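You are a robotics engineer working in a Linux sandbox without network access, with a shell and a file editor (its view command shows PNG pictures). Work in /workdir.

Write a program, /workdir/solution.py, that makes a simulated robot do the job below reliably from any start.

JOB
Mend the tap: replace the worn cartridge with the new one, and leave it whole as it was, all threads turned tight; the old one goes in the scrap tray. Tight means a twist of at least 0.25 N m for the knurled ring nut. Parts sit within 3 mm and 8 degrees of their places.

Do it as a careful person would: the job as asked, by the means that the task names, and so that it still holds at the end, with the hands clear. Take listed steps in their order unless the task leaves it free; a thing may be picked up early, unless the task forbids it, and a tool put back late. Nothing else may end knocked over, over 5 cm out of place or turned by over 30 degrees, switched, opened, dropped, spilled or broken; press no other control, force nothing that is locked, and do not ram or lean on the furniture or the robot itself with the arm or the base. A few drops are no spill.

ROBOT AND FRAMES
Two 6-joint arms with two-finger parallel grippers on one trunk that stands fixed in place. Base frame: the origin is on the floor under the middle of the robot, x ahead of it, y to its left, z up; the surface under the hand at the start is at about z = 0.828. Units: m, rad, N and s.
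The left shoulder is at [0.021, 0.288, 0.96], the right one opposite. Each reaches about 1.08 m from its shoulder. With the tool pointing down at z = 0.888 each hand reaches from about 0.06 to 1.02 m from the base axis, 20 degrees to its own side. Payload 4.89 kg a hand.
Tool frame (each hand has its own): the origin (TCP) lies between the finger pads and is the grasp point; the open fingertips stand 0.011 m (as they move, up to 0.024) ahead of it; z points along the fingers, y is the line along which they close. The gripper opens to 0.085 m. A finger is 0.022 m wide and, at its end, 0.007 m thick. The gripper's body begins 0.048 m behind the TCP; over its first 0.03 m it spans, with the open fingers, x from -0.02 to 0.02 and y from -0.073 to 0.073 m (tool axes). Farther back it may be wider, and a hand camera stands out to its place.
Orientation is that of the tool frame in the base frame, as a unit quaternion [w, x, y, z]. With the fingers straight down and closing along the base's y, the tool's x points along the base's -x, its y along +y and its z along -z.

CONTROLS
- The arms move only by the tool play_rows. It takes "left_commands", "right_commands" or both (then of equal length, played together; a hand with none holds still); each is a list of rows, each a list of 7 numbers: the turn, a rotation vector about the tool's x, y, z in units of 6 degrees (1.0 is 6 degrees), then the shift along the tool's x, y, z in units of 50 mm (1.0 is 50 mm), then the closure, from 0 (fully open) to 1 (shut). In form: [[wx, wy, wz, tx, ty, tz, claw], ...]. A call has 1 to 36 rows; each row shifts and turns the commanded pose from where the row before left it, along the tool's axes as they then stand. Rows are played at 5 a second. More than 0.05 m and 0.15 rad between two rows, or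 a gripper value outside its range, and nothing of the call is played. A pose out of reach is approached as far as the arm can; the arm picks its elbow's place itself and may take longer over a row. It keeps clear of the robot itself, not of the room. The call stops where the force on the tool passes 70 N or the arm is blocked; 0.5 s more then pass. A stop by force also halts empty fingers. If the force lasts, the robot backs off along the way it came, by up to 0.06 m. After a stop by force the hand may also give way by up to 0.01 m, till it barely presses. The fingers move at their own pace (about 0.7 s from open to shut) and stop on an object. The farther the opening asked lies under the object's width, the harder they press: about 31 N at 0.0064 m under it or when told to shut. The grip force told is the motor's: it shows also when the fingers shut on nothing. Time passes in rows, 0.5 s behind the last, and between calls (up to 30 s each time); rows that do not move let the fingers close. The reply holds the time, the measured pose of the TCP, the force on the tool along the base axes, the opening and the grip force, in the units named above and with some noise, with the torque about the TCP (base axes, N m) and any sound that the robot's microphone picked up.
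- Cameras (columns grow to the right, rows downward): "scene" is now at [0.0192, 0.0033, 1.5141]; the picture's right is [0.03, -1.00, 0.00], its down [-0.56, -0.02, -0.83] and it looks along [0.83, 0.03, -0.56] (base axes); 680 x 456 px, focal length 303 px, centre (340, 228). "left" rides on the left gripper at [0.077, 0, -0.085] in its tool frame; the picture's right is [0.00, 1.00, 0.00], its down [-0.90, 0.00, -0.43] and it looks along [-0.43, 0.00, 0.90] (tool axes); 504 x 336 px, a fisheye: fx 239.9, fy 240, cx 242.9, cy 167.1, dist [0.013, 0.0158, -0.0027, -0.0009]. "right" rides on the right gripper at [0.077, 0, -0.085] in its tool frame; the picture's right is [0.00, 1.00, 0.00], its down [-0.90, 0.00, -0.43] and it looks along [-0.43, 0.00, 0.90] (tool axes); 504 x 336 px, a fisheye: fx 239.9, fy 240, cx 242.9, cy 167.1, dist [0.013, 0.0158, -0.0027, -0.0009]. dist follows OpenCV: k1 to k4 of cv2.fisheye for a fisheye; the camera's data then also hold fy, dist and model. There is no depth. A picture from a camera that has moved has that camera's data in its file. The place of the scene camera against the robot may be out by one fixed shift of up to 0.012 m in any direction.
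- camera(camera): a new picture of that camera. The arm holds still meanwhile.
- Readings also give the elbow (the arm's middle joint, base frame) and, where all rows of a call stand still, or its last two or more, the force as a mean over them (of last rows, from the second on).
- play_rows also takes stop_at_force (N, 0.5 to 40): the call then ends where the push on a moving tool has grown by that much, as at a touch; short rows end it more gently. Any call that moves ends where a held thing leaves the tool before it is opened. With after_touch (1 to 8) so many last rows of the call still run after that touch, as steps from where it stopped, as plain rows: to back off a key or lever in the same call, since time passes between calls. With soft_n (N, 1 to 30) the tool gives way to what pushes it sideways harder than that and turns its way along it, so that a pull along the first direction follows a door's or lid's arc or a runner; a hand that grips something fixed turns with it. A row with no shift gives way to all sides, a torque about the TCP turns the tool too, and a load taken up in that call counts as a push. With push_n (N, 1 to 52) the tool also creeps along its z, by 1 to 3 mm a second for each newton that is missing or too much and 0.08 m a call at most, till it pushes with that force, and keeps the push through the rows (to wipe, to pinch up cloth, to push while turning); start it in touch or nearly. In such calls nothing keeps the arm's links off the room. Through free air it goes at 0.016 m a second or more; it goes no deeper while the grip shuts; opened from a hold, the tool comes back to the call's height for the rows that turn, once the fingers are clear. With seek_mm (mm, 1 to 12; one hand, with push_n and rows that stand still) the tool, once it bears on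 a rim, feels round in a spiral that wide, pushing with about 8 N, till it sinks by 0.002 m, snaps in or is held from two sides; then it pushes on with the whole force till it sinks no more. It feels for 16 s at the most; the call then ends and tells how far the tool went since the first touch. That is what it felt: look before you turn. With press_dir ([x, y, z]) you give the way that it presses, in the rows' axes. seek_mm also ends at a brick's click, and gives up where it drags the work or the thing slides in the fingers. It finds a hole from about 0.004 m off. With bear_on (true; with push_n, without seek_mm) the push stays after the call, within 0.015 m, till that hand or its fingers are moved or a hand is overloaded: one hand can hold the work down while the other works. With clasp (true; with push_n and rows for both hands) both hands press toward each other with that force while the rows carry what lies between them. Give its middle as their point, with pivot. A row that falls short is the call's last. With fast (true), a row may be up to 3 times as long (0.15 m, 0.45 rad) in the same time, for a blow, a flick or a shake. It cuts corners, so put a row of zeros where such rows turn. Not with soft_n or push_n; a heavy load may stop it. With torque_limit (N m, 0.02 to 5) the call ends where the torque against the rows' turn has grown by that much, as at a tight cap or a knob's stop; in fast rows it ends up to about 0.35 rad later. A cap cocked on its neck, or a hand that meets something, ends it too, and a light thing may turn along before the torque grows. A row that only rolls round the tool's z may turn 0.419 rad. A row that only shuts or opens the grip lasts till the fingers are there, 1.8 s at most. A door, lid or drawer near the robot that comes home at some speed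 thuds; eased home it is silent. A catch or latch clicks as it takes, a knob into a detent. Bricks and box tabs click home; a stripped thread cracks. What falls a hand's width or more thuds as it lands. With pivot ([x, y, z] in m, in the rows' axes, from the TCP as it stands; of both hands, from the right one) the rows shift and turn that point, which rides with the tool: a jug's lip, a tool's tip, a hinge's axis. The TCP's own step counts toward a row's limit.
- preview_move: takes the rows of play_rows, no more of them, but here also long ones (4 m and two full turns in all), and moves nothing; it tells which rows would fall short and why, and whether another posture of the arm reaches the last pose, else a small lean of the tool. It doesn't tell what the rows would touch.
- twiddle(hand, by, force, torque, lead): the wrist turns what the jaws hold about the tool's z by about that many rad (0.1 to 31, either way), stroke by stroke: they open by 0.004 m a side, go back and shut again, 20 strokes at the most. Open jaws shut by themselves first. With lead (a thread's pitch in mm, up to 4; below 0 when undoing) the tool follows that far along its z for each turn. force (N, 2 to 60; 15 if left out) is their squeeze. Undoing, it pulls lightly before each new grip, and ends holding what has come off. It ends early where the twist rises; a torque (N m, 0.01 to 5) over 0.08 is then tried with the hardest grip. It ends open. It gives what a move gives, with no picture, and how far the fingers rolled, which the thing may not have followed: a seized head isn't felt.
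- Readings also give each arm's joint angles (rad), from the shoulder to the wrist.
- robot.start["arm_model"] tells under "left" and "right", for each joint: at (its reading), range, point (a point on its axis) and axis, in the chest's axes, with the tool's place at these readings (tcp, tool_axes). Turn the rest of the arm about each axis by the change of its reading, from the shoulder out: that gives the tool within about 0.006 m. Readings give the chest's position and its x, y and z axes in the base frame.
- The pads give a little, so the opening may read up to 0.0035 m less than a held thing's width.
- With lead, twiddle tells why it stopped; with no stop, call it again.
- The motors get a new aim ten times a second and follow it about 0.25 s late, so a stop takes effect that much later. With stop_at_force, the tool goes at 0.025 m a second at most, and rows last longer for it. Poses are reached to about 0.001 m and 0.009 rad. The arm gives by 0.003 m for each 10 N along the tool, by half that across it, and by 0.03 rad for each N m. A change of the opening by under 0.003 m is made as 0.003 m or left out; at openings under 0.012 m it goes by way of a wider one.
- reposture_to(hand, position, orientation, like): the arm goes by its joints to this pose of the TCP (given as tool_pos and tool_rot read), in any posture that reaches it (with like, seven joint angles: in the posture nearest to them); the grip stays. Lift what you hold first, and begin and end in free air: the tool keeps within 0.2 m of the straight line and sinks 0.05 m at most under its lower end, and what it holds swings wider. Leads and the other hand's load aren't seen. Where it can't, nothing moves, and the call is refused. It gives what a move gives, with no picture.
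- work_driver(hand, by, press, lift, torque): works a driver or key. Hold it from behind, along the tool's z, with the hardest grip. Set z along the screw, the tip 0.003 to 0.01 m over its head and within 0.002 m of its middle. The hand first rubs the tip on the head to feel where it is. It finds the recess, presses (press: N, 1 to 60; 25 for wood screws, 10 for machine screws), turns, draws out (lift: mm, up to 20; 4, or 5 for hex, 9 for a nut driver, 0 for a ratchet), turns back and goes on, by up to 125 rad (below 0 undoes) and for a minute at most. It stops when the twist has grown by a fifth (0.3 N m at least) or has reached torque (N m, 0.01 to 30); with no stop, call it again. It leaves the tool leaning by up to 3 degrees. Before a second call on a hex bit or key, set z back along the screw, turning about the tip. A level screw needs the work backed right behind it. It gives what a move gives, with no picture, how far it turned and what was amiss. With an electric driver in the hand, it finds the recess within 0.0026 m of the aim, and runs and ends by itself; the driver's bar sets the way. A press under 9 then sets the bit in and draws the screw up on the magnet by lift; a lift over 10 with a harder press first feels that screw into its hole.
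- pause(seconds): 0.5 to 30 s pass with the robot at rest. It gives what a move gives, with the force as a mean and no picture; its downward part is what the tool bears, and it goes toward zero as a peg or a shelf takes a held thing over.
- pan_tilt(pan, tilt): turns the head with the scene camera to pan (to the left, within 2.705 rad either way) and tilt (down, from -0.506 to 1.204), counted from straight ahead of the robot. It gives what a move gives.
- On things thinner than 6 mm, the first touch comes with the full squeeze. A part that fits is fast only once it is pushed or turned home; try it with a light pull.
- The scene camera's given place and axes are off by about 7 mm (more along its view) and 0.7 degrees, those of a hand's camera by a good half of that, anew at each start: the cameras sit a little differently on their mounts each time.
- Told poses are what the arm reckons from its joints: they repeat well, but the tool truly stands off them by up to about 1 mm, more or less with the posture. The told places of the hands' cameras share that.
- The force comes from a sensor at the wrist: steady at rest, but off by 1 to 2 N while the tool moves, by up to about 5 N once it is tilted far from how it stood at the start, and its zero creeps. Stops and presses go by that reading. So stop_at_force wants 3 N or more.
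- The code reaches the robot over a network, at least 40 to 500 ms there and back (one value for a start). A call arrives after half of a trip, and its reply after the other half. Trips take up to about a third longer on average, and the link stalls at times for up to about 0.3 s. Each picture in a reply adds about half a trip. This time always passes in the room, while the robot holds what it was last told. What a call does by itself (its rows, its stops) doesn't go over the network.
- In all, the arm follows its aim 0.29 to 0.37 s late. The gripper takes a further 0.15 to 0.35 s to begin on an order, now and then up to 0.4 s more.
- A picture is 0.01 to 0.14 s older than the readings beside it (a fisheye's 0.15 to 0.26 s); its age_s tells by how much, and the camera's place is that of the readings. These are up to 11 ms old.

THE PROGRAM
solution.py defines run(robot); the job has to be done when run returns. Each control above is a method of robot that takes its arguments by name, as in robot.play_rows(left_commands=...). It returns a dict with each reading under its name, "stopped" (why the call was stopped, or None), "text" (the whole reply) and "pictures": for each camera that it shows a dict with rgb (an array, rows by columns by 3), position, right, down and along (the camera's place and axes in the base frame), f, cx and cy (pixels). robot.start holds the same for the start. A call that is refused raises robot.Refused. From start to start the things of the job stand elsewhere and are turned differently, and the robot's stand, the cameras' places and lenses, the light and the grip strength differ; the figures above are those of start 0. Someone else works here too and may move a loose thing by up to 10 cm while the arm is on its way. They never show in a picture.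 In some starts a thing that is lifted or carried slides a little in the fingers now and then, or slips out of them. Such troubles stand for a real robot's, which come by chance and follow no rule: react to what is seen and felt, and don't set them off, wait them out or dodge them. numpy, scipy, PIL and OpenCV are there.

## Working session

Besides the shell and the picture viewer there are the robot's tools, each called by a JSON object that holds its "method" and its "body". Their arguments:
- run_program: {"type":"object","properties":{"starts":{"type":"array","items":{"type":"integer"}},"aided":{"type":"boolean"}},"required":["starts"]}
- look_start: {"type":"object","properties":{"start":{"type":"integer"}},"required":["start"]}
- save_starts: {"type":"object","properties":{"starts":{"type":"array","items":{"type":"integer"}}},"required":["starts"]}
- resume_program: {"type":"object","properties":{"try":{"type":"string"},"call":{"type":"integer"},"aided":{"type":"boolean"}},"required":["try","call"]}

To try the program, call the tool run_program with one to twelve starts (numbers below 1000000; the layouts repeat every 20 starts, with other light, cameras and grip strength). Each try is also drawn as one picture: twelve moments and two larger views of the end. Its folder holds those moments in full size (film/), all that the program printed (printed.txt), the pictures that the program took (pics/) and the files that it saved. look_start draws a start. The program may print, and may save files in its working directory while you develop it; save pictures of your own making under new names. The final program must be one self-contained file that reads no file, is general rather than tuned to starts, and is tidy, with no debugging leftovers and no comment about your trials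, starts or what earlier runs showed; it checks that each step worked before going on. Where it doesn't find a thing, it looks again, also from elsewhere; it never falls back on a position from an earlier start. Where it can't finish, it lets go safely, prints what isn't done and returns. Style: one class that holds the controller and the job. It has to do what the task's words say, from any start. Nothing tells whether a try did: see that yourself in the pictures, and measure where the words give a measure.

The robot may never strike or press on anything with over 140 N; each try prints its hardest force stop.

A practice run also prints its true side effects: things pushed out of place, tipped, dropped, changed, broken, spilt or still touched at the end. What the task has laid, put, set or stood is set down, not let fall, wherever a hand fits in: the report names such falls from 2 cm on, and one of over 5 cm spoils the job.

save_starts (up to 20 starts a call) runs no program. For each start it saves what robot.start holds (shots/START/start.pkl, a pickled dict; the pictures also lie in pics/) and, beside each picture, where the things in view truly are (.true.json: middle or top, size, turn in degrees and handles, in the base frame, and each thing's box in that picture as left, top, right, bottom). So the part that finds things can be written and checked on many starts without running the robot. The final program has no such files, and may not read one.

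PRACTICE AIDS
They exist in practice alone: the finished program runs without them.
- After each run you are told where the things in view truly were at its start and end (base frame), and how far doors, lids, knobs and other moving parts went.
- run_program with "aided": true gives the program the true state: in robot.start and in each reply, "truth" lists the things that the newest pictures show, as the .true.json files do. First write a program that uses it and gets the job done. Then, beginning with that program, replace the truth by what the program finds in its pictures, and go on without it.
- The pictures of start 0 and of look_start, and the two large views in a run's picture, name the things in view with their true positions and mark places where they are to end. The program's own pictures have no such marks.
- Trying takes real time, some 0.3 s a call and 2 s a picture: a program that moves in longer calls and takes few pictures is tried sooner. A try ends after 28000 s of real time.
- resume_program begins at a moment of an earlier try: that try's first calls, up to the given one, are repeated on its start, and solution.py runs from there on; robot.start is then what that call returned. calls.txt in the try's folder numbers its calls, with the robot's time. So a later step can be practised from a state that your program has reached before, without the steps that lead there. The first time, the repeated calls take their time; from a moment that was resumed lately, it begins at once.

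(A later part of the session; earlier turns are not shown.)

```bash
cd /workdir && ls && cat mk.sh && wc -l src/* dev/*.py && cat src/50_job.py
```

```text
__pycache__
dev
mk.sh
pics
runs
shots
solution.py
src
start0
view
#!/bin/bash
# mk.sh final | mk.sh [extra dev files]
cd /workdir
if [ "$1" = final ]; then cat src/*.py > solution.py; else cat src/*.py dev/wrap.py "$@" > solution.py; fi
python -m py_compile solution.py && wc -l solution.py
    70 src/10_geometry.py
   111 src/20_shapes.py
   234 src/30_vision.py
    45 src/40_arm.py
   643 src/50_job.py
   114 dev/a1.py
    64 dev/base.py
    45 dev/cal.py
     9 dev/crop.py
    15 dev/e1.py
    28 dev/e2.py
    22 dev/e3.py
    47 dev/e4.py
    22 dev/e5.py
    20 dev/e6.py
    21 dev/e7.py
    11 dev/e8.py
    21 dev/e9.py
    26 dev/events.py
    29 dev/lib.py
    16 dev/mont.py
     8 dev/t1.py
     9 dev/t10.py
    10 dev/t11.py
    22 dev/t2.py
    21 dev/t3.py
    25 dev/t4.py
    19 dev/t5.py
    30 dev/t6.py
     6 dev/t7.py
    64 dev/t8.py
    16 dev/t9.py
    33 dev/tri.py
    28 dev/tune.py
    69 dev/wrap.py
  1973 total

# ---------------------------------------------------------------------------------------------- the job

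BENCH = 0.828
TRAVEL = BENCH + 0.224      # a TCP height at which the hand and its load pass over the tap
OVERVIEW = BENCH + 0.3
WORKPLACE = pose((0.62, 0, BENCH))
FULL_OPENING = 0.085
FLOORS = {"parts tray": 0.004, "scrap tray": 0.004, "tap": 0.01}

# seat: the height of the part's foot over the tap's; width: the opening that holds it; grip: the TCP's height over
# its foot; keyed: the turns against it at which it can be gripped, where its yaw matters.
PARTS = {
    "lever": SimpleNamespace(seat=0.153, width=0.0415, grip=0.025, keyed=(0, np.pi)),
    "dome": SimpleNamespace(seat=0.120, width=0.056, grip=0.024, keyed=None),
    "nut": SimpleNamespace(seat=0.125, width=0.049, grip=0.0235, keyed=None),
    "new cartridge": SimpleNamespace(seat=0.100, width=0.012, grip=0.0775, keyed=(0, np.pi / 2, -np.pi / 2, np.pi)),
    "worn cartridge": SimpleNamespace(seat=0.100, width=0.023, grip=0.0655, keyed=None),
}
ANY_TURN = np.array([0, 1, -1, 2, -2, 3, -3, 4, -4, 5, -5, 6]) * TURN / 12
THREAD_PITCH, THREAD_TURNS, STROKE = 0.0015, 3.1, 5.18
TIGHT = 0.38                # N m, with a margin over what the job asks for

# How far a fit may move a pose: shifts along and turns about x, y and z.
ON_BENCH = np.array([0.02, 0.02, 0.001, 0, 0, 0.2])
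IN_FINGERS = np.array([0.003, 0.0006, 0.003, 0.01, 0.04, 0.06])
MOUNT = np.array([0.004, 0.004, 0.004, 0.007, 0.007, 0.007])
SEEN = 0.3                  # the least match that counts as seeing a thing


class TapRepair:
    """Holds what is known about the hands and the things, and does the job. A failed check raises RuntimeError."""

    def __init__(self, robot):
        self.robot = robot
        self.readings = robot.start
        self.left, self.right = (
            SimpleNamespace(side=side, model=robot.start["arm_model"][side], opening=FULL_OPENING, mount=None,
                            holds=None, grip=None, width=None, rest=tool_down((0.4, y, BENCH + 0.37)))
            for side, y in (("left", 0.42), ("right", -0.48)))
        self.places = {}                                            # poses of the things that stand by themselves
        self.stack = ["worn cartridge", "nut", "dome", "lever"]     # what is fitted to the tap
        self.strayed = set()                                        # parts that slipped or were not set down well
        self.first_views = []
        self.sounds = []
        self.undone = 0.0                                           # how far the nut has been turned back

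    def run(self):
        steps = [("find the tap and the trays", self.survey),
                 ("take off the lever", lambda: self.take_off("lever")),
                 ("take off the dome", lambda: self.take_off("dome")),
                 ("take off the ring nut", lambda: self.take_off("nut")),
                 ("put the worn cartridge in the scrap tray", self.scrap),
                 ("put in the new cartridge", self.put_in_cartridge),
                 ("screw the ring nut tight", self.screw_on),
                 ("press on the dome", lambda: self.press_on("dome")),
                 ("press on the lever", lambda: self.press_on("lever")),
                 ("check the scrap tray", self.scrap)]
        while steps and self.attempt(*steps[0]):
            steps.pop(0)
        for hand in (self.left, self.right):
            self.attempt(f"clear the {hand.side} hand", lambda: self.withdraw(hand))
        print("Not done: " + "; ".join(text for text, _ in steps) if steps else "The tap is mended.")

    def attempt(self, text, step, tries=6):
        """Do a step, taking it up again from how things then stand where one of its checks fails."""
        for _ in range(tries):
            try:
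                for hand in (self.left, self.right):
                    self.back_off(hand)
                step()
                return True
            except (RuntimeError, self.robot.Refused) as trouble:
                print(f"Trouble while trying to {text}: {trouble}")
        return False

    # ------------------------------------------------------------------------------------------ moving

    def tool(self, hand):
        w, x, y, z = self.readings[hand.side + "_tool_rot"]
        return pose(self.readings[hand.side + "_tool_pos"], Rotation.from_quat([x, y, z, w]).as_rotvec())

    def chest(self):
        return pose(self.readings["chest position"], rotation_vector(np.transpose(self.readings["chest axes"])))

    def joints(self, hand, target):
        """The joint angles that put the tool at the target, or None where the arm has no room for that."""
        joints, error = arm_joints(hand.model, inverse(self.chest()) @ target, hand.model["at"])
        joints[6] = wrap(joints[6])
        low, high = np.transpose(hand.model["range"])
        margin = np.array([0.05, 0.05, 0, 0.15, 0.05, 0.05, 0.04])
        free = np.all((joints >= low + margin) & (joints <= high - margin)) and np.sin(joints[5]) > 0.2
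        return joints if free and error < 1e-3 else None

    def within_reach(self, hand, target):
        """The target, drawn toward the shoulder and turned off the wrist's stop as far as need be."""
        inward = unit((carry(self.chest(), np.array(hand.model["point"][0])) - target[:3, 3]) * [1, 1, 0])
        for pull in np.linspace(0, 0.7, 15) ** 2:
            for turn in (0, 0.3):
                if self.joints(hand, spun(shifted(target, pull * inward), turn)) is not None:
                    return spun(shifted(target, pull * inward), turn)
        raise RuntimeError(f"the {hand.side} hand cannot get near its aim")

    def wrist_middle(self, hand, place):
        """The tool yaw over this place at which the wrist is in the middle of its range."""
        near = self.within_reach(hand, tool_down((*place[:2, 3], TRAVEL)))
        return yaw_of(near) - self.joints(hand, near)[6] * np.sign(hand.model["axis"][6][2])

    def play(self, hand, rows, **options):
        """Play rows of (turn, shift) at the hand's opening. Returns why they were stopped, if they were."""
        claw = 1 - hand.opening / FULL_OPENING
        rows = [[*map(float, row / np.repeat([np.radians(6), 0.05], 3)), float(claw)] for row in rows]
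        for first in range(0, len(rows), 36):
            self.readings = self.robot.play_rows(**{hand.side + "_commands": rows[first:first + 36]}, **options)
            self.sounds.append(str(self.readings.get("heard")))
            if hand.holds and self.width(hand) < 0.6 * hand.width:
                name = self.let_go(hand)
                self.strayed.add(name)
                raise RuntimeError(f"the {name} slipped out of the fingers")
            if self.readings["stopped"]:
                break
        return self.readings["stopped"]

    def wait(self, hand, rows=2, **options):
        return self.play(hand, np.zeros((rows, 6)), **options)

    def width(self, hand):
        return self.readings[hand.side + "_gripper_width"]

    def set_opening(self, hand, opening):
        hand.opening = min(opening, FULL_OPENING)
        self.wait(hand, 1)

    def move(self, hand, target, speed=0.2, **options):
        """Go straight to the target, turning the way that the wrist allows. Returns the reason of a stop."""
        start, chest = self.tool(hand), self.chest()
        first, _ = arm_joints(hand.model, inverse(chest) @ start, self.readings[hand.side + "_joint angles"])
        last = self.joints(hand, target)
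        way, turn = target[:3, 3] - start[:3, 3], rotation_vector(inverse(start) @ target)
        if np.linalg.norm(way) < 0.06 and np.linalg.norm(turn) < 0.03:
            turned = lambda part: start @ pose(turn=part * turn)
        elif last is not None:
            turned = lambda part: chest @ arm_pose(hand.model, first + part * (last - first))[0]
        else:
            raise RuntimeError(f"the {hand.side} hand cannot reach its aim")
        fine = [turned(part) for part in np.linspace(0, 1, 13)]
        rate = 12 * max(np.linalg.norm(rotation_vector(inverse(a) @ b)) for a, b in zip(fine, fine[1:]))
        count = int(max(np.linalg.norm(way) / (speed / 5), rate / 0.145)) + 1
        rows, aim = [], start
        for part in np.arange(1, count + 1) / count:
            ahead = turned(part)
            ahead[:3, 3] = start[:3, 3] + part * way
            if np.linalg.norm(ahead[:3, 3] - aim[:3, 3]) < 0.12 * MM:   # the arm ignores shorter shifts
                ahead[:3, 3] = aim[:3, 3]
            step = inverse(aim) @ ahead
            rows.append(np.r_[rotation_vector(step), step[:3, 3]])
            aim = ahead
        return self.play(hand, rows, **options)

    def go(self, hand, target, exactly=False, **options):
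        """Move to the target through free air, and see that the tool got there."""
        options.setdefault("speed", 0.1 if hand.holds else 0.2)
        for _ in range(3):
            stopped = self.move(hand, target, **options)
            if stopped:
                raise RuntimeError(f"the {hand.side} hand was {stopped}")
            if exactly:
                self.wait(hand, 1)
            error = inverse(target) @ self.tool(hand)
            off = max(np.linalg.norm(error[:3, 3]), 0.08 * np.linalg.norm(rotation_vector(error)))
            if off < (0.35 if exactly else 4) * MM:
                break
        if off > 5 * MM:
            raise RuntimeError(f"the {hand.side} hand fell short of its aim")

    def raised(self, hand, target, height=TRAVEL):
        return self.within_reach(hand, shifted(target, max(height - target[2, 3], 0) * UP))

    def travel(self, hand, target):
        """Go to the target over the top of everything, with the other hand out of the way."""
        other = self.right if hand is self.left else self.left
        if distance(self.tool(other), other.rest) > 0.02:
            self.go(other, self.raised(other, self.tool(other), other.rest[2, 3] - 0.1))
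            self.go(other, other.rest)
        start = self.tool(hand)
        if distance(start, target) > 0.025 or np.linalg.norm(rotation_vector(inverse(start) @ target)) > 0.3:
            for waypoint in (start, target):
                if waypoint[2, 3] < TRAVEL - 0.004:
                    self.go(hand, self.raised(hand, waypoint))
        self.go(hand, target)

    def back_off(self, hand):
        """Free the hand of whatever it was doing: up from the work, with its load if that comes along."""
        if not hand.holds and hand.opening == 0:
            self.set_opening(hand, self.width(hand) + 0.016)
        if self.tool(hand)[2, 3] < TRAVEL - 0.015:
            up = shifted(self.tool(hand), (min(TRAVEL - 0.01 - self.tool(hand)[2, 3], 0.055)) * UP)
            if self.move(hand, up, stop_at_force=15) and hand.holds:
                self.strayed.add(self.release(hand))
                self.back_off(hand)

    def withdraw(self, hand):
        if hand.holds:
            self.put_down(hand, "parts tray")
        self.travel(hand, hand.rest)

    # ------------------------------------------------------------------------------------------ looking

    def bodies(self, name):
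        if name != "tap":
            return [(SHAPES[name], np.eye(4))]
        return [(SHAPES["tap"], np.eye(4)), (SHAPES["socket"], pose(0.12 * UP)),
                *[(SHAPES[part], pose(PARTS[part].seat * UP)) for part in self.stack]]

    def seat(self, name):
        return self.places["tap"] @ pose(PARTS[name].seat * UP)

    def place_of(self, name):
        return self.seat(name) if name in self.stack else self.places[name]

    def floor_under(self, point, margin=0.0):
        """The tray or stand that is under the point by this margin, if any, and the height of what is there."""
        for name in FLOORS.keys() & self.places.keys():
            local, base = carry(inverse(self.places[name]), point)[:2], SHAPES[name][0]
            if np.all((local > base.low[:2] + margin) & (local < base.high[:2] - margin)):
                return name, BENCH + FLOORS[name]
        return None, BENCH

    def look(self, hand):
        """A view from the hand's camera. How the hand holds its load is measured anew in it."""
        self.wait(hand)
        picture = self.robot.camera(camera=hand.side)["pictures"][hand.side]
        view = make_view(picture, np.eye(4) if hand.mount is None else hand.mount,
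                         [(gripper(self.width(hand)), self.tool(hand))])
        if hand.holds:
            self.measure_grip(hand, view)
            view.blockers.append((SHAPES[hand.holds], self.tool(hand) @ hand.grip))
        return view

    def measure_grip(self, hand, view):
        """Fit the held part to the view; it may have slid along the pads or swung between them."""
        tool, bodies = self.tool(hand), self.bodies(hand.holds)
        pinch = tool @ pose((0, 0, 0.015))
        slides = lattice((-0.008, 0, -0.004), (0.008, 0, 0.012), 0.0021)[81:] @ tool[:3, :3].T
        trials = []
        for swing in np.arange(-6, 7) * 0.08:
            for spin in (-0.1, 0, 0.1) if PARTS[hand.holds].keyed else (0,):
                where = pinch @ pose(turn=(0, swing, spin)) @ inverse(pinch) @ tool @ hand.grip
                scores = match(view, [(SHAPES[hand.holds], where)], slides, 1.2)
                trials.append((scores.max() - 0.05 * abs(swing), shifted(where, slides[scores.argmax()])))
        results = []
        for where in [tool @ hand.grip] + [where for _, where in sorted(trials, key=lambda entry: -entry[0])[:3]]:
            freedom = np.kron(np.eye(2), tool[:3, :3])
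            freedom[:3, 3:] = np.cross(tool[:3, :3].T, where[:3, 3] - pinch[:3, 3]).T
            group = make_group(bodies, where, 0)
            group.freedom = freedom * IN_FINGERS
            if not PARTS[hand.holds].keyed:
                group.freedom[3:] -= np.outer(where[:3, 2], where[:3, 2] @ group.freedom[3:])
            fit([view], [group])
            results.append((match(view, placed(group))[0] + (0 if results else 0.02), group.pose))
< truncated lines 313-398 >
... agree")
        hand.mount = inverse(views[0].told) @ views[0].pose
        self.places["tap"], self.places[tray] = (group.pose for group in groups)
        self.first_views += views

    def survey(self):
        scene = make_view(self.robot.camera(camera="scene")["pictures"]["scene"], np.eye(4))
        for name in ("tap", "parts tray", "scrap tray"):
            self.spot(scene, name, WORKPLACE, 0.42)
        self.calibrate(self.left, "parts tray")
        if not self.spot(self.first_views[-1], "new cartridge", self.places["parts tray"], 0.17):
            self.hunt(self.left, "new cartridge")

    # ------------------------------------------------------------------------------------------ picking and placing

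    def obstacles(self, but):
        points = [carry(where @ within, part.samples[::3, 0]) for name, where in self.places.items() if name != but
                  for shape, within in self.bodies(name) for part in shape]
        return cKDTree(np.vstack(points))

    def choose(self, hand, tools, opening, obstacles):
        """The first of these tool poses that is in reach and has room, or else the one with the most room."""
        points, best = hand_points(opening), (0.002, None)
        for tool in tools:
            room = min(obstacles.query(carry(tool, points) + rise * UP, distance_upper_bound=0.01)[0].min()
                       for rise in (0, 0.03, 0.06)) if obstacles else 1
            if room > best[0] and all(self.joints(hand, shifted(tool, rise * UP)) is not None for rise in (0, 0.04)):
                best = (room, tool)
                if room > 0.01:
                    break
        if best[1] is None:
            raise RuntimeError(f"the {hand.side} hand has no room for the work")
        return best[1]

    def grip_for(self, hand, name):
        """The tool pose at which to grip the part as it now stands."""
        part, where = PARTS[name], self.place_of(name)
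        if name == "worn cartridge":
            outward = np.arctan2(*(where[:2, 3] - hand.model["point"][0][:2])[::-1])
            tools = [tool_down(carry(where, 0.046 * UP), outward + turn, 0.25) @ pose((0, 0, -0.0195))
                     for turn in ANY_TURN]
        else:
            tools = [where @ tool_down(part.grip * UP, turn) for turn in part.keyed or ANY_TURN]
        if part.keyed:
            tools = [tool for tool in tools if self.joints(hand, self.seat(name) @ inverse(where) @ tool) is not None]
        return self.choose(hand, tools, part.width + 0.016, None if name in self.stack else self.obstacles(name))

    def hover_over(self, hand, tool):
        return self.raised(hand, tool, min(tool[2, 3] + 0.075, TRAVEL))

    def close_on(self, hand, name, tool):
        """Lower the open fingers round the part and shut them on it."""
        width = PARTS[name].width
        self.go(hand, shifted(tool, (self.tool(hand)[2, 3] - tool[2, 3] - 0.012) * UP))
        self.go(hand, tool, exactly=True, stop_at_force=8)
        self.set_opening(hand, 0)
        if abs(self.width(hand) - width) > 0.005:
            raise RuntimeError(f"the fingers did not shut on the {name}")

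    def pick_up(self, hand, name):
        """Grip the part, on the tap or wherever it stands, and lift it clear."""
        self.set_opening(hand, PARTS[name].width + 0.016)
        self.approach(hand, "tap" if name in self.stack else name,
                      lambda: self.hover_over(hand, self.grip_for(hand, name)))
        self.close_on(hand, name, self.grip_for(hand, name))
        self.lift(hand, name)

    def lift(self, hand, name):
        fitted = name in self.stack
        hand.holds, hand.width, hand.grip = name, self.width(hand), inverse(self.tool(hand)) @ self.place_of(name)
        self.stack = [part for part in self.stack if part != name]
        self.places.pop(name, None)
        start = self.tool(hand)
        if self.move(hand, shifted(start, 0.012 * UP), stop_at_force=8 if name == "nut" else 20):
            self.release(hand)
            if fitted:
                self.stack.append(name)
                del self.places[name]
            raise RuntimeError(f"the {name} does not come free")
        self.go(hand, shifted(start, max(0.012, min(0.06, TRAVEL - 0.012 - start[2, 3])) * UP), speed=0.05)

    def let_go(self, hand):
        """Note that the hand holds its part no more, and where the part then was."""
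        name, hand.holds = hand.holds, None
        self.places[name] = self.tool(hand) @ hand.grip
        return name

    def release(self, hand):
        name = self.let_go(hand)
        self.set_opening(hand, self.width(hand) + 0.014)
        return name

    def spots(self, name, tray):
        """Poses for a part in a tray, those furthest from the other parts first."""
        if tray == "scrap tray":
            return [self.places[tray] @ upright(FLOORS[tray] * UP, turn) for turn in ANY_TURN]
        # The tray's frame is taken with its x axis pointing away from the robot.
        frame = spun(self.places[tray], wrap(yaw_of(self.places[tray]), np.pi) - yaw_of(self.places[tray]))
        others = cKDTree(np.vstack([carry(self.places[part], SHAPES[part][0].samples[:, 0] if part != "lever" else
                                          np.vstack([solid.samples[:, 0] for solid in SHAPES[part]]))[:, :2]
                                    for part in PARTS if part in self.places and part != name] + [[[9, 9]]]))
        own = np.vstack([solid.samples[::9, 0] for solid in SHAPES[name]])
        spots = [frame @ pose((x, y, FLOORS[tray])) for x in np.linspace(0 if name == "lever" else -0.055, 0.055, 7)
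                 for y in np.linspace(-0.075, 0.06, 8)]
        spots.sort(key=lambda spot: -others.query(carry(spot, own)[:, :2])[0].min())
        return [spun(spot, turn) for spot in spots[:12] for turn in ((0,) if name == "lever" else ANY_TURN[[0, 6, 5, 11]])]

    def put_down(self, hand, tray):
        """Set the held part down in a tray, upright, and see that it stands there."""
        name = hand.holds

        def target():
            tools = [spot @ inverse(hand.grip) for spot in self.spots(name, tray)]
            if tray == "scrap tray":
                tools.sort(key=lambda tool: -tool[:3, 2] @ (tool[:3, 3] - hand.model["point"][0]))
            return self.choose(hand, tools, hand.width + 0.014, self.obstacles(name))

        for _ in range(3):
            view = self.approach(hand, tray, lambda: self.raised(hand, target(), BENCH + 0.19))
            moved = [part for part in PARTS if part in self.places and part not in self.strayed
                     and self.floor_under(self.places[part][:3, 3])[0] == tray
                     and in_sight(view, carry(self.places[part], SHAPES[part][0].cloud), []).mean() > 0.8
                     and not self.measure(view, part)]
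            if not moved:
                break
            self.hunt(hand, moved[0])
        tool = target()
        self.travel(hand, shifted(tool, 0.1 * UP))
        self.go(hand, shifted(tool, 0.03 * UP))
        self.look(hand)
        tool = tool @ inverse(tool @ hand.grip) @ self.level(tool @ hand.grip, BENCH + FLOORS[tray])
        self.go(hand, shifted(tool, 0.012 * UP), stop_at_force=5)
        if not self.move(hand, shifted(tool, -0.012 * UP), speed=0.015, stop_at_force=3.5):
            raise RuntimeError(f"the {name} did not touch down")
        self.strayed.add(self.release(hand))
        self.places[name] = self.level(self.places[name], BENCH + FLOORS[tray])
        self.go(hand, shifted(self.tool(hand), 0.07 * UP), speed=0.1)
        if not self.measure(self.look(hand), name):
            raise RuntimeError(f"the {name} does not stand where it was set down")
        self.strayed.discard(name)

    @staticmethod
    def level(where, height):
        return upright((*where[:2, 3], height), yaw_of(where))

    # ------------------------------------------------------------------------------------------ taking apart

    def take_off(self, name):
        hand = self.left
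        if name == "nut" and name in self.stack:
            self.unscrew(hand)
        elif hand.holds != name:
            self.pick_up(hand, name)
        self.put_down(hand, "parts tray")

    def regrip_nut(self, hand, yaw, height):
        """Open the fingers, turn them back round the nut, and shut them on it again."""
        self.set_opening(hand, PARTS["nut"].width + 0.016)
        tool = tool_down(carry(self.seat("nut"), height * UP), yaw)
        self.go(hand, tool, exactly=True)
        self.set_opening(hand, 0)
        if abs(self.width(hand) - PARTS["nut"].width) > 0.004:
            raise RuntimeError("the fingers did not shut on the nut")
        return tool

    def unscrew(self, hand):
        """Turn the nut back stroke by stroke, following its thread, and lift it off."""
        self.set_opening(hand, PARTS["nut"].width + 0.016)
        self.approach(hand, "tap", lambda: self.hover_over(hand, self.grip_for(hand, "nut")))
        middle = self.wrist_middle(hand, self.places["tap"])
        grip, enough = PARTS["nut"].grip - 0.002, max((THREAD_TURNS + 0.15) * TURN, self.undone + 1)
        self.close_on(hand, "nut", self.grip_for(hand, "nut"))
        while self.undone < enough:
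            risen = THREAD_PITCH * min(self.undone / TURN, THREAD_TURNS)
            tool = self.regrip_nut(hand, middle - STROKE / 2, grip + risen)
            if self.move(hand, shifted(spun(tool, STROKE), THREAD_PITCH * STROKE / TURN * UP), torque_limit=0.65):
                raise RuntimeError("the nut binds")
            self.undone += STROKE
        risen = THREAD_PITCH * THREAD_TURNS
        self.regrip_nut(hand, yaw_of(self.grip_for(hand, "nut")), PARTS["nut"].grip + risen)
        self.lift(hand, "nut")

    def scrap(self):
        hand, name = self.right, "worn cartridge"
        if hand.mount is None:
            self.calibrate(hand, "scrap tray")
        if name in self.places and name not in self.strayed:
            self.approach(hand, "scrap tray", lambda: self.within_reach(
                hand, tool_down((*self.places["scrap tray"][:2, 3], TRAVEL))))
            self.approach(hand, name, lambda: self.tool(hand))
            if self.floor_under(self.places[name][:3, 3], 0.01)[0] == "scrap tray":
                return
        if hand.holds != name:
            self.pick_up(hand, name)
        self.put_down(hand, "scrap tray")

    # ------------------------------------------------------------------------------------------ building up

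    def gap(self, hand):
        """How far the held part is over its seat."""
        return (self.tool(hand) @ hand.grip)[2, 3] - self.seat(hand.holds)[2, 3]

    def offer(self, hand, name, rests_at):
        """Fetch a part and lower it onto the tap until it rests this far over its seat."""
        def target():
            turns = (0,) if PARTS[name].keyed else ANY_TURN
            return self.choose(hand, [spun(self.seat(name), turn) @ inverse(hand.grip) for turn in turns], 0, None)

        def lower():
            self.move(hand, shifted(self.tool(hand), (rests_at - 0.005 - self.gap(hand)) * UP), speed=0.012,
                      stop_at_force=6)
            return self.gap(hand) < rests_at + 0.002

        if hand.holds != name:
            self.pick_up(hand, name)
        self.approach(hand, "tap", lambda: self.raised(hand, target()))
        entry = 0.04 if name == "new cartridge" else 0.176 - PARTS[name].seat
        self.go(hand, shifted(target(), entry * UP), exactly=True)
        if lower() or lower():
            return
        self.wait(hand, 8, push_n=8, seek_mm=3)
        if lower():
            return
        for wiggle in (0.1, -0.2) if PARTS[name].keyed else ():
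            self.move(hand, spun(self.tool(hand), wiggle), push_n=5, torque_limit=0.2)
            if lower():
                return
        raise RuntimeError(f"the {name} does not go onto its seat")

    def confirm(self, hand, name):
        """Lift the open hand, and see that the part sits at its seat."""
        self.back_off(hand)
        self.places.pop(name, None)
        self.strayed.discard(name)
        self.stack.append(name)
        view = self.look(hand)
        self.measure(view, "tap")
        view.blockers += [(shape, self.places["tap"] @ within) for shape, within in self.bodies("tap")[:-1]]
        group = make_group(self.bodies(name), self.seat(name), [0.0002, 0.0002, 0.004, 0, 0, 0.1])
        fit([view], [group], reaches=(6, 4, 3, 2, 1.5))
        if match(view, placed(group))[0] < 0.7 * SEEN or abs(group.pose[2, 3] - self.seat(name)[2, 3]) > 0.0025:
            self.stack.pop()
            self.places[name] = group.pose
            self.strayed.add(name)
            raise RuntimeError(f"the {name} is not at its seat")

    def put_in_cartridge(self):
        self.offer(self.left, "new cartridge", 0)
        self.confirm(self.left, self.release(self.left))

    def press_on(self, name):
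        """Put the dome or the lever on, and press until it snaps home."""
        hand = self.left
        self.offer(hand, name, 0.001)
        self.sounds.clear()
        for force in (26, 38):
            self.move(hand, shifted(self.tool(hand), -0.03 * UP), speed=0.01, stop_at_force=force)
            if any("snap" in sound for sound in self.sounds):
                return self.confirm(hand, self.release(hand))
        raise RuntimeError(f"the {name} did not snap home")

    def twist(self, hand):
        """The mean torque on the tool about the vertical."""
        values = []
        for _ in range(4):
            self.wait(hand, 1)
            values.append(self.readings[hand.side + "_ft_torque"][2])
        return np.mean(values)

    def screw_on(self):
        hand = self.left
        self.offer(hand, "nut", THREAD_PITCH * THREAD_TURNS)
        self.release(hand)
        middle, grip, turned = self.wrist_middle(hand, self.places["tap"]), PARTS["nut"].grip - 0.002, 0.0
        for _ in range(7):
            tool = self.regrip_nut(hand, middle + STROKE / 2, grip + THREAD_PITCH * max(THREAD_TURNS - turned / TURN, 0))
            wrist = self.readings[hand.side + "_joint angles"][6]
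            stopped = self.move(hand, spun(tool, -STROKE), push_n=3, torque_limit=0.15)
            turned += abs(self.readings[hand.side + "_joint angles"][6] - wrist)
            if stopped and turned > (THREAD_TURNS - 0.6) * TURN:
                break
        else:
            raise RuntimeError("the nut does not run down its thread")
        self.set_opening(hand, PARTS["nut"].width + 0.016)
        zero = self.twist(hand)
        self.regrip_nut(hand, middle + 1, grip)
        for _ in range(30):
            self.move(hand, spun(self.tool(hand), -0.035))
            if self.twist(hand) - zero > TIGHT:
                break
        else:
            raise RuntimeError("the nut does not get tight")
        self.set_opening(hand, PARTS["nut"].width + 0.016)
        self.confirm(hand, "nut")


def run(robot):
    TapRepair(robot).run()
```

```bash
cd /workdir && cat src/10_geometry.py src/20_shapes.py src/40_arm.py dev/wrap.py
```

```text
"""Replace the cartridge of a mixer tap.

Lever, dome and ring nut are taken off and parked, the worn cartridge goes into the scrap tray, the new one is
put in, and the tap is built up again. Things are found by fitting shape models to the edges and colours in the
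pictures. Poses are 4 x 4 matrices in the base frame; units are m, rad and N unless mm is said.
"""
from types import SimpleNamespace

import cv2
import numpy as np
from scipy.spatial import cKDTree
from scipy.spatial.transform import Rotation

MM = 0.001
TURN = 2 * np.pi
UP = np.array([0.0, 0.0, 1.0])


# ---------------------------------------------------------------------------------------------- poses

def pose(place=(0, 0, 0), turn=(0, 0, 0)):
    """The pose with this place and this rotation vector."""
    result = np.eye(4)
    result[:3, :3] = Rotation.from_rotvec(turn).as_matrix()
    result[:3, 3] = place
    return result


def upright(place, yaw=0.0):
    return pose(place, yaw * UP)


def shifted(start, by):
    return pose(by) @ start


def carry(by, points):
    return points @ by[:3, :3].T + by[:3, 3]


def inverse(of):
    return np.linalg.inv(of)


def rotation_vector(matrix):
    return Rotation.from_matrix(matrix[:3, :3]).as_rotvec()


def yaw_of(of):
    """The turn about the vertical, told by the y axis, which stays level when a tool is pitched."""
    return np.arctan2(-of[0, 1], of[1, 1])


def tool_down(place, yaw=0.0, pitch=0.0):
    """A tool pose with the fingers down; a pitch leans their tips away from the hand camera's side."""
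    return upright(place, yaw) @ pose(turn=(0, np.pi - pitch, 0))


def wrap(angle, period=TURN):
    return (angle + period / 2) % period - period / 2


def unit(vectors):
    return vectors / (np.linalg.norm(vectors, axis=-1, keepdims=True) + 1e-12)


def distance(a, b):
    """The level distance between two poses."""
    return np.linalg.norm(a[:2, 3] - b[:2, 3])


# ---------------------------------------------------------------------------------------------- shapes

def bevelled(profile, bevel):
    """The profile with its corners rounded, but for those on the axis."""
    points = []
    for before, corner, after in zip(np.roll(profile, 1, 0), profile, np.roll(profile, -1, 0)):
        back, on = bevel * unit(before - corner), bevel * unit(after - corner)
        points += [corner + back, corner + 0.3 * (back + on), corner + on] if bevel and corner[0] else [corner]
    return np.array(points)


def solid(profile, bevel=0.0, core=(0, 0), at=(0, 0), slope=0.0, paint=None):
    """A profile of (radius, height) points in mm, swept round a rectangle of half sizes `core` that lies at `at`.

    The profile runs anticlockwise. With no core the solid is a turned part; with one it is a rounded block or a
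    tray. A slope shears it upward along -x. Its edge samples hold a point, the edge's direction and the normals of
    the two faces that meet there.
    """
    profile, core, centre = bevelled(np.array(profile), bevel) * MM, np.array(core) * MM, np.array([*at, 0]) * MM
    step = TURN / 48
    angles = (np.arange(48) + 0.5) * step
    arc = np.c_[np.cos(angles), np.sin(angles)]
    outline = [np.c_[np.sign(arc) * core, arc]]
    for axis in (0, 1):
        for along in np.arange(MM - core[axis], core[axis], 2 * MM):
            outline += [np.roll([[along, side * core[1 - axis]], [0, side]], axis, 1).reshape(1, 4) for side in (-1, 1)]
    outline = np.vstack(outline)
    foot, out = np.pad(outline[:, :2], ((0, 0), (0, 1))) + centre, np.pad(outline[:, 2:], ((0, 0), (0, 1)))
    round_about = np.cross(UP, out)
    runs = np.roll(profile, -1, 0) - profile
    samples = []
    for k, (radius, height) in enumerate(profile):
        before, after = unit(runs[k - 1]), unit(runs[k])
        face = after[1] * out - after[0] * UP
        if radius > 0:
            samples.append(np.stack([foot + radius * out + height * UP, round_about,
                                     before[1] * out - before[0] * UP, face], 1))
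        length = np.linalg.norm(runs[k])
        for along in np.arange(MM / 2, length, 1.5 * MM) if 2 * radius + runs[k][0] > 0 and after[1] else []:
            r, z = profile[k] + along * after
            lean = after[1] * round_about * step / 2
            samples.append(np.stack([foot + r * out + z * UP, after[0] * out + after[1] * UP,
                                     face - lean, face + lean], 1)[:48])

    samples = np.concatenate(samples)
    samples[:, :2, 2] -= slope * samples[:, :2, 0]
    samples[:, 2:, 0] += slope * samples[:, 2:, 2]

    cell = MM / 4
    bottom = profile[:, 1].min() - 2 * cell
    cells = np.round((profile - [0, bottom]) / cell).astype(np.int32)
    section = cv2.fillPoly(np.zeros(cells.max(0)[::-1] + 3, np.uint8), [cells], 1)

    def contains(points):
        beyond = np.maximum(np.abs(points[..., :2] - centre[:2]) - core, 0)
        row = np.clip((points[..., 2] + slope * points[..., 0] - bottom) / cell + 0.5, 0, len(section) - 1)
        column = np.minimum(np.hypot(beyond[..., 0], beyond[..., 1]) / cell + 0.5, section.shape[1] - 1)
        return section[row.astype(int), column.astype(int)] > 0

    low, high = samples[:, 0].min(0), samples[:, 0].max(0)
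    cloud = np.random.default_rng(0).uniform(low, high, (600, 3))
    return SimpleNamespace(samples=samples, contains=contains, low=low, high=high, paint=paint,
                           cloud=cloud[contains(cloud)][:40])


def drum(radius, bottom, top, **options):
    return solid([(0, bottom), (radius, bottom), (radius, top), (0, top)], **options)


def block(x, y, z, corner=0.5, **options):
    """A block over these ranges in mm, with its upright edges rounded."""
    return drum(corner, *z, core=(np.ptp(x) / 2 - corner, np.ptp(y) / 2 - corner), at=(np.mean(x), np.mean(y)),
                **options)


def tray(size, height, corner, draft, paint):
    return [solid([(0, 0), (corner - draft, 0), (corner, height), (corner - 1, height), (corner - 4, 4), (0, 4)],
                  core=np.array(size) / 2 - corner, paint=paint)]


def cartridge(body, neck, stem):
    return [drum(17.5, 3, 37.3, bevel=0.4, paint=body), drum(11.8, 37.3, 52.2, bevel=0.5, paint=neck),
            block((-4, 4), (-4, 4), (52.6, 72.3), paint=stem),
            block((-20.5, -17), (-2.4, 2.4), (29.3, 37.3), paint="red")]


# Each shape stands on z = 0 with its axis along z. The spout, the lever's handle and the lug point along -x.
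SHAPES = {
    "tap": [block((-97.4, 46), (-80.2, 80.2), (0, 9.8), paint="grey"),
            block((-40.2, 40.2), (-40.2, 40.2), (10, 27.4), corner=3.8, paint="black"),
            *[drum(3.9, 27.4, 32.3, at=(x, y)) for x in (-31.3, 31.3) for y in (-31.3, 31.3)],
            drum(31.4, 28, 34.3), drum(28.1, 34, 120.6, bevel=1.2),
            block((-104.6, -20), (-15.9, 15.9), (83, 98.5), corner=4, bevel=1.5)],
    "socket": [solid([(18, 0), (21.2, 0), (21.2, 15.2), (18, 15.2)], paint="brass")],
    "lever": [drum(20.2, 0, 29.5, bevel=2.6),
              block((-85.4, -18), (-8.8, 8.8), (18.5, 24.4), corner=2, bevel=1, slope=0.114),
              drum(2, 28.7, 29.1, at=(-8.2, -4), paint="blue"), drum(2, 28.7, 29.1, at=(-8.2, 4), paint="red")],
    "dome": [solid([(26, 0.5), (28.5, 0.5), (28.5, 21.5), (27.4, 25.1), (25.3, 28.6), (22.6, 30.9), (18, 31.8),
                    (13.6, 31.8), (13.6, 22), (26, 20)])],
    "nut": [solid([(22, -0.5), (24.6, -0.5), (24.6, 16.5), (12.2, 16.5), (12.2, 12), (22, 12)], bevel=1.2,
                  paint="brass")],
    "new cartridge": cartridge("blue", "grey", "brass"),
    "worn cartridge": cartridge(None, None, "green"),
    "parts tray": tray((200, 260), 11.5, 13, 0.3, "grey"),
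    "scrap tray": tray((118.5, 138.8), 29.6, 11, 2, "red"),
}

# Hue (degrees), its tolerance and the least saturation of each paint.
HUES = {"red": (356, 12, 0.5), "brass": (46, 10, 0.45), "green": (88, 32, 0.25), "blue": (223, 18, 0.5)}


# ---------------------------------------------------------------------------------------------- arm

def arm_pose(model, joints):
    """The tool's pose in the chest's axes at these joint angles, and its Jacobian."""
    total, axes, points = np.eye(4), [], []
    for angle, at, point, axis in zip(joints, model["at"], np.array(model["point"]), np.array(model["axis"])):
        axes.append(total[:3, :3] @ axis)
        points.append(carry(total, point))
        turn = pose(turn=axis * (angle - at))
        total = total @ shifted(turn, point - carry(turn, point))
    tool = pose(model["tcp"])
    tool[:3, :3] = Rotation.from_matrix(np.transpose(model["tool_axes"])).as_matrix()
    tool = total @ tool
    return tool, np.c_[np.cross(axes, tool[:3, 3] - points), axes].T


def arm_joints(model, target, joints):
    """Joint angles near the given ones that put the tool at the target (chest's axes), and what is left over."""
    joints = np.array(joints, float)
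    for _ in range(25):
        tool, jacobian = arm_pose(model, joints)
        error = np.r_[target[:3, 3] - tool[:3, 3], rotation_vector(target @ inverse(tool))]
        if np.linalg.norm(error) < 1e-4:
            break
        step = jacobian.T @ np.linalg.solve(jacobian @ jacobian.T + 1e-4 * np.eye(6), error)
        joints += step / max(1, np.abs(step[:6]).max() / 0.4)
        joints[3] = max(joints[3], 0.05)
    return joints, np.linalg.norm(error)


def lattice(low, high, step):
    lines = [np.linspace(a, b, int((b - a) / step) + 2) for a, b in zip(low, high)]
    return np.stack(np.meshgrid(*lines), -1).reshape(-1, 3)


def hand_points(opening):
    """Points all over the fingers, their links, the gripper's body and the camera, in the tool frame."""
    reach, half = finger_reach(opening), opening / 2
    side = np.vstack([lattice((-0.011, half, reach - 0.035), (0.011, half + 0.008, reach), 0.005),
                      lattice((-0.018, half, reach - 0.05), (0.018, half + 0.02, reach - 0.035), 0.009),
                      lattice((-0.02, 0.02, -0.078), (0.02, min(half + 0.04, 0.073), reach - 0.05), 0.012)])
    return np.vstack([side, side * [1, -1, 1], lattice((-0.04, -0.045, -0.16), (0.04, 0.045, -0.078), 0.015),
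                      lattice((0.04, -0.025, -0.115), (0.097, 0.025, -0.07), 0.012)])



# ==== dev wrapper (never in the final file)
import json, pickle, time as _time, traceback, functools
cv2.setNumThreads(1)
np.set_printoptions(precision=1, suppress=True, linewidth=200)
_log = open('log.txt', 'w'); _tr = open('truth.jsonl', 'w')
_S = SimpleNamespace(job=None, known={}, t=0, n=0, depth=0, pic=0)
_TN={'tap':'spare mixer tap','lever':'tap lever','dome':'cover dome','nut':'knurled ring nut','new cartridge':'new cartridge','worn cartridge':'worn cartridge','parts tray':'tap parts tray','scrap tray':'scrap tray'}
_OFF={'tap':(-.031,.0675),'lever':(-.0325,.0175),'dome':(0,.0155),'nut':(0,.008),'new cartridge':(-.0015,.036),'worn cartridge':(-.0015,.036),'parts tray':(0,.0065),'scrap tray':(0,.015)}
def LOG(*a): print('%3d t%3.0f' % (_S.n, _S.t), ' ' * _S.depth, *a, file=_log, flush=True)
def _err(name, where):
    t = _S.known.get(_TN[name])
    if not t: return ''
    c = carry(where, np.array([_OFF[name][0], 0, _OFF[name][1]]))
    return 'err %s yaw %.1f tilt %.1f/%d' % ((c - t['centre']) / MM, np.degrees(wrap(yaw_of(where) - np.radians(t['yaw'] + 90))), np.degrees(np.arccos(np.clip(where[2, 2], -1, 1))), t['tilt'])
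class _Proxy:
    def __init__(s, r): s.r = r; s.start = r.start; s.Refused = r.Refused; s.note(r.start)
    def note(s, o):
        _S.t = o.get('time_s', _S.t)
        th = {t['name']: t for t in o.get('truth') or [] if 'tilt' in t}; _S.known.update(th)
        print(json.dumps(dict(n=_S.n, t=o.get('time_s'), L=o.get('left_tool_pos'), Lq=o.get('left_tool_rot'), Lw=o.get('left_gripper_width'), R=o.get('right_tool_pos'), Rq=o.get('right_tool_rot'), Rw=o.get('right_gripper_width'), heard=o.get('heard'), stopped=o.get('stopped'), things={n: t['centre'] + [t['yaw'], t['tilt']] for n, t in th.items()})), file=_tr, flush=True)
    def __getattr__(s, name):
        def call(**kw):
            o = getattr(s.r, name)(**kw); _S.n += 1; s.note(o)
            if name == 'camera':
                j = _S.job; _S.pic += 1
                pickle.dump(dict(pic=o['pictures'][kw['camera']], truth=list(_S.known.values()), read={k: v for k, v in j.readings.items() if k != 'pictures'}, state=_state(j)), open('p%03d.pkl' % _S.n, 'wb'))
            elif name == 'play_rows':
                h = 'left' if 'left_commands' in kw else 'right'; opt = {k: v for k, v in kw.items() if 'commands' not in k}
                rows = np.array(kw[h + '_commands'])
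                if opt or o['stopped'] or o.get('heard') or np.any(rows[:, :6]):
                    LOG('.', h[0], len(rows), *['%s=%s' % (k[:6], v) for k, v in opt.items()], 'at', np.array(o[h + '_tool_pos']) / MM, 'F', np.array(o[h + '_contact_force']), 'Tz', o[h + '_ft_torque'][2], 'w%.1f' % (o[h + '_gripper_width'] / MM), (o['stopped'] or '').split('): ')[-1][:34], o.get('heard') or '')
            return o
        return call
def _state(j):
    return dict(places=dict(j.places), stack=list(j.stack), strayed=set(j.strayed), undone=j.undone, hands={h.side: {k: v for k, v in vars(h).items()} for h in (j.left, j.right)})
def _trace(name, after=None):
    f = getattr(TapRepair, name)
    def g(self, *a, **kw):
        args = [x if isinstance(x, str) else x.side for x in a if isinstance(x, str) or hasattr(x, 'side')]
        if not after: LOG('>', name, *args)
        _S.depth += 1; t = _time.process_time()
        try: r = f(self, *a, **kw)
        except RuntimeError as e:
            if not hasattr(e, 'told'): e.told = 1; LOG('!!', e)
            raise
        finally: _S.depth -= 1
        if after: LOG('=', name, *args, after(self, r, *a), 'cpu%.0f' % (_time.process_time() - t))
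        return r
    setattr(TapRepair, name, g)
_search = search
def search(*a, **kw):
    r = _search(*a, **kw); _S.q = r[0]; return r
for _n in ('survey', 'hunt', 'pick_up', 'put_down', 'unscrew', 'offer', 'confirm', 'scrap', 'screw_on', 'press_on', 'withdraw', 'stand_up', 'hand_over', 'recover'):
    if hasattr(TapRepair, _n): _trace(_n)
_trace('measure', lambda s, r, v, n, *a: '%s q%.2f %s' % (r, _S.q, _err(n, s.places[n])))
_trace('spot', lambda s, r, v, n, *a: '%s q%.2f %s' % (r, _S.q, (s.places[n][:3, 3] / MM, _err(n, s.places[n])) if r else ''))
_trace('measure_grip', lambda s, r, h, v: '%s q%.2f grip %s %s %s' % (h.holds, match(v, [(SHAPES[h.holds], s.tool(h) @ h.grip)])[0], h.grip[:3, 3] / MM, np.degrees(h.grip[:2, 2]), _err(h.holds, s.tool(h) @ h.grip)))
_trace('calibrate', lambda s, r, h, t: '%s %s %s' % (h.mount[:3, 3] / MM, rotation_vector(h.mount) / MM, _err('tap', s.places['tap'])))
_trace('twist', lambda s, r, h: '%.2f nut yaw %s' % (r, _S.known.get(_TN['nut'], {}).get('yaw')))
_trace('gap', lambda s, r, h: '%.1f' % (r / MM))
def run(robot):
    _S.job = TapRepair(_Proxy(robot))
    try: MAIN(_S.job)
    except Exception:
        LOG(traceback.format_exc()); print(traceback.format_exc()[-900:])
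    print('t', _S.t, 'calls', _S.n, 'cpu %.0f' % _time.process_time())
def MAIN(job): job.run()
```

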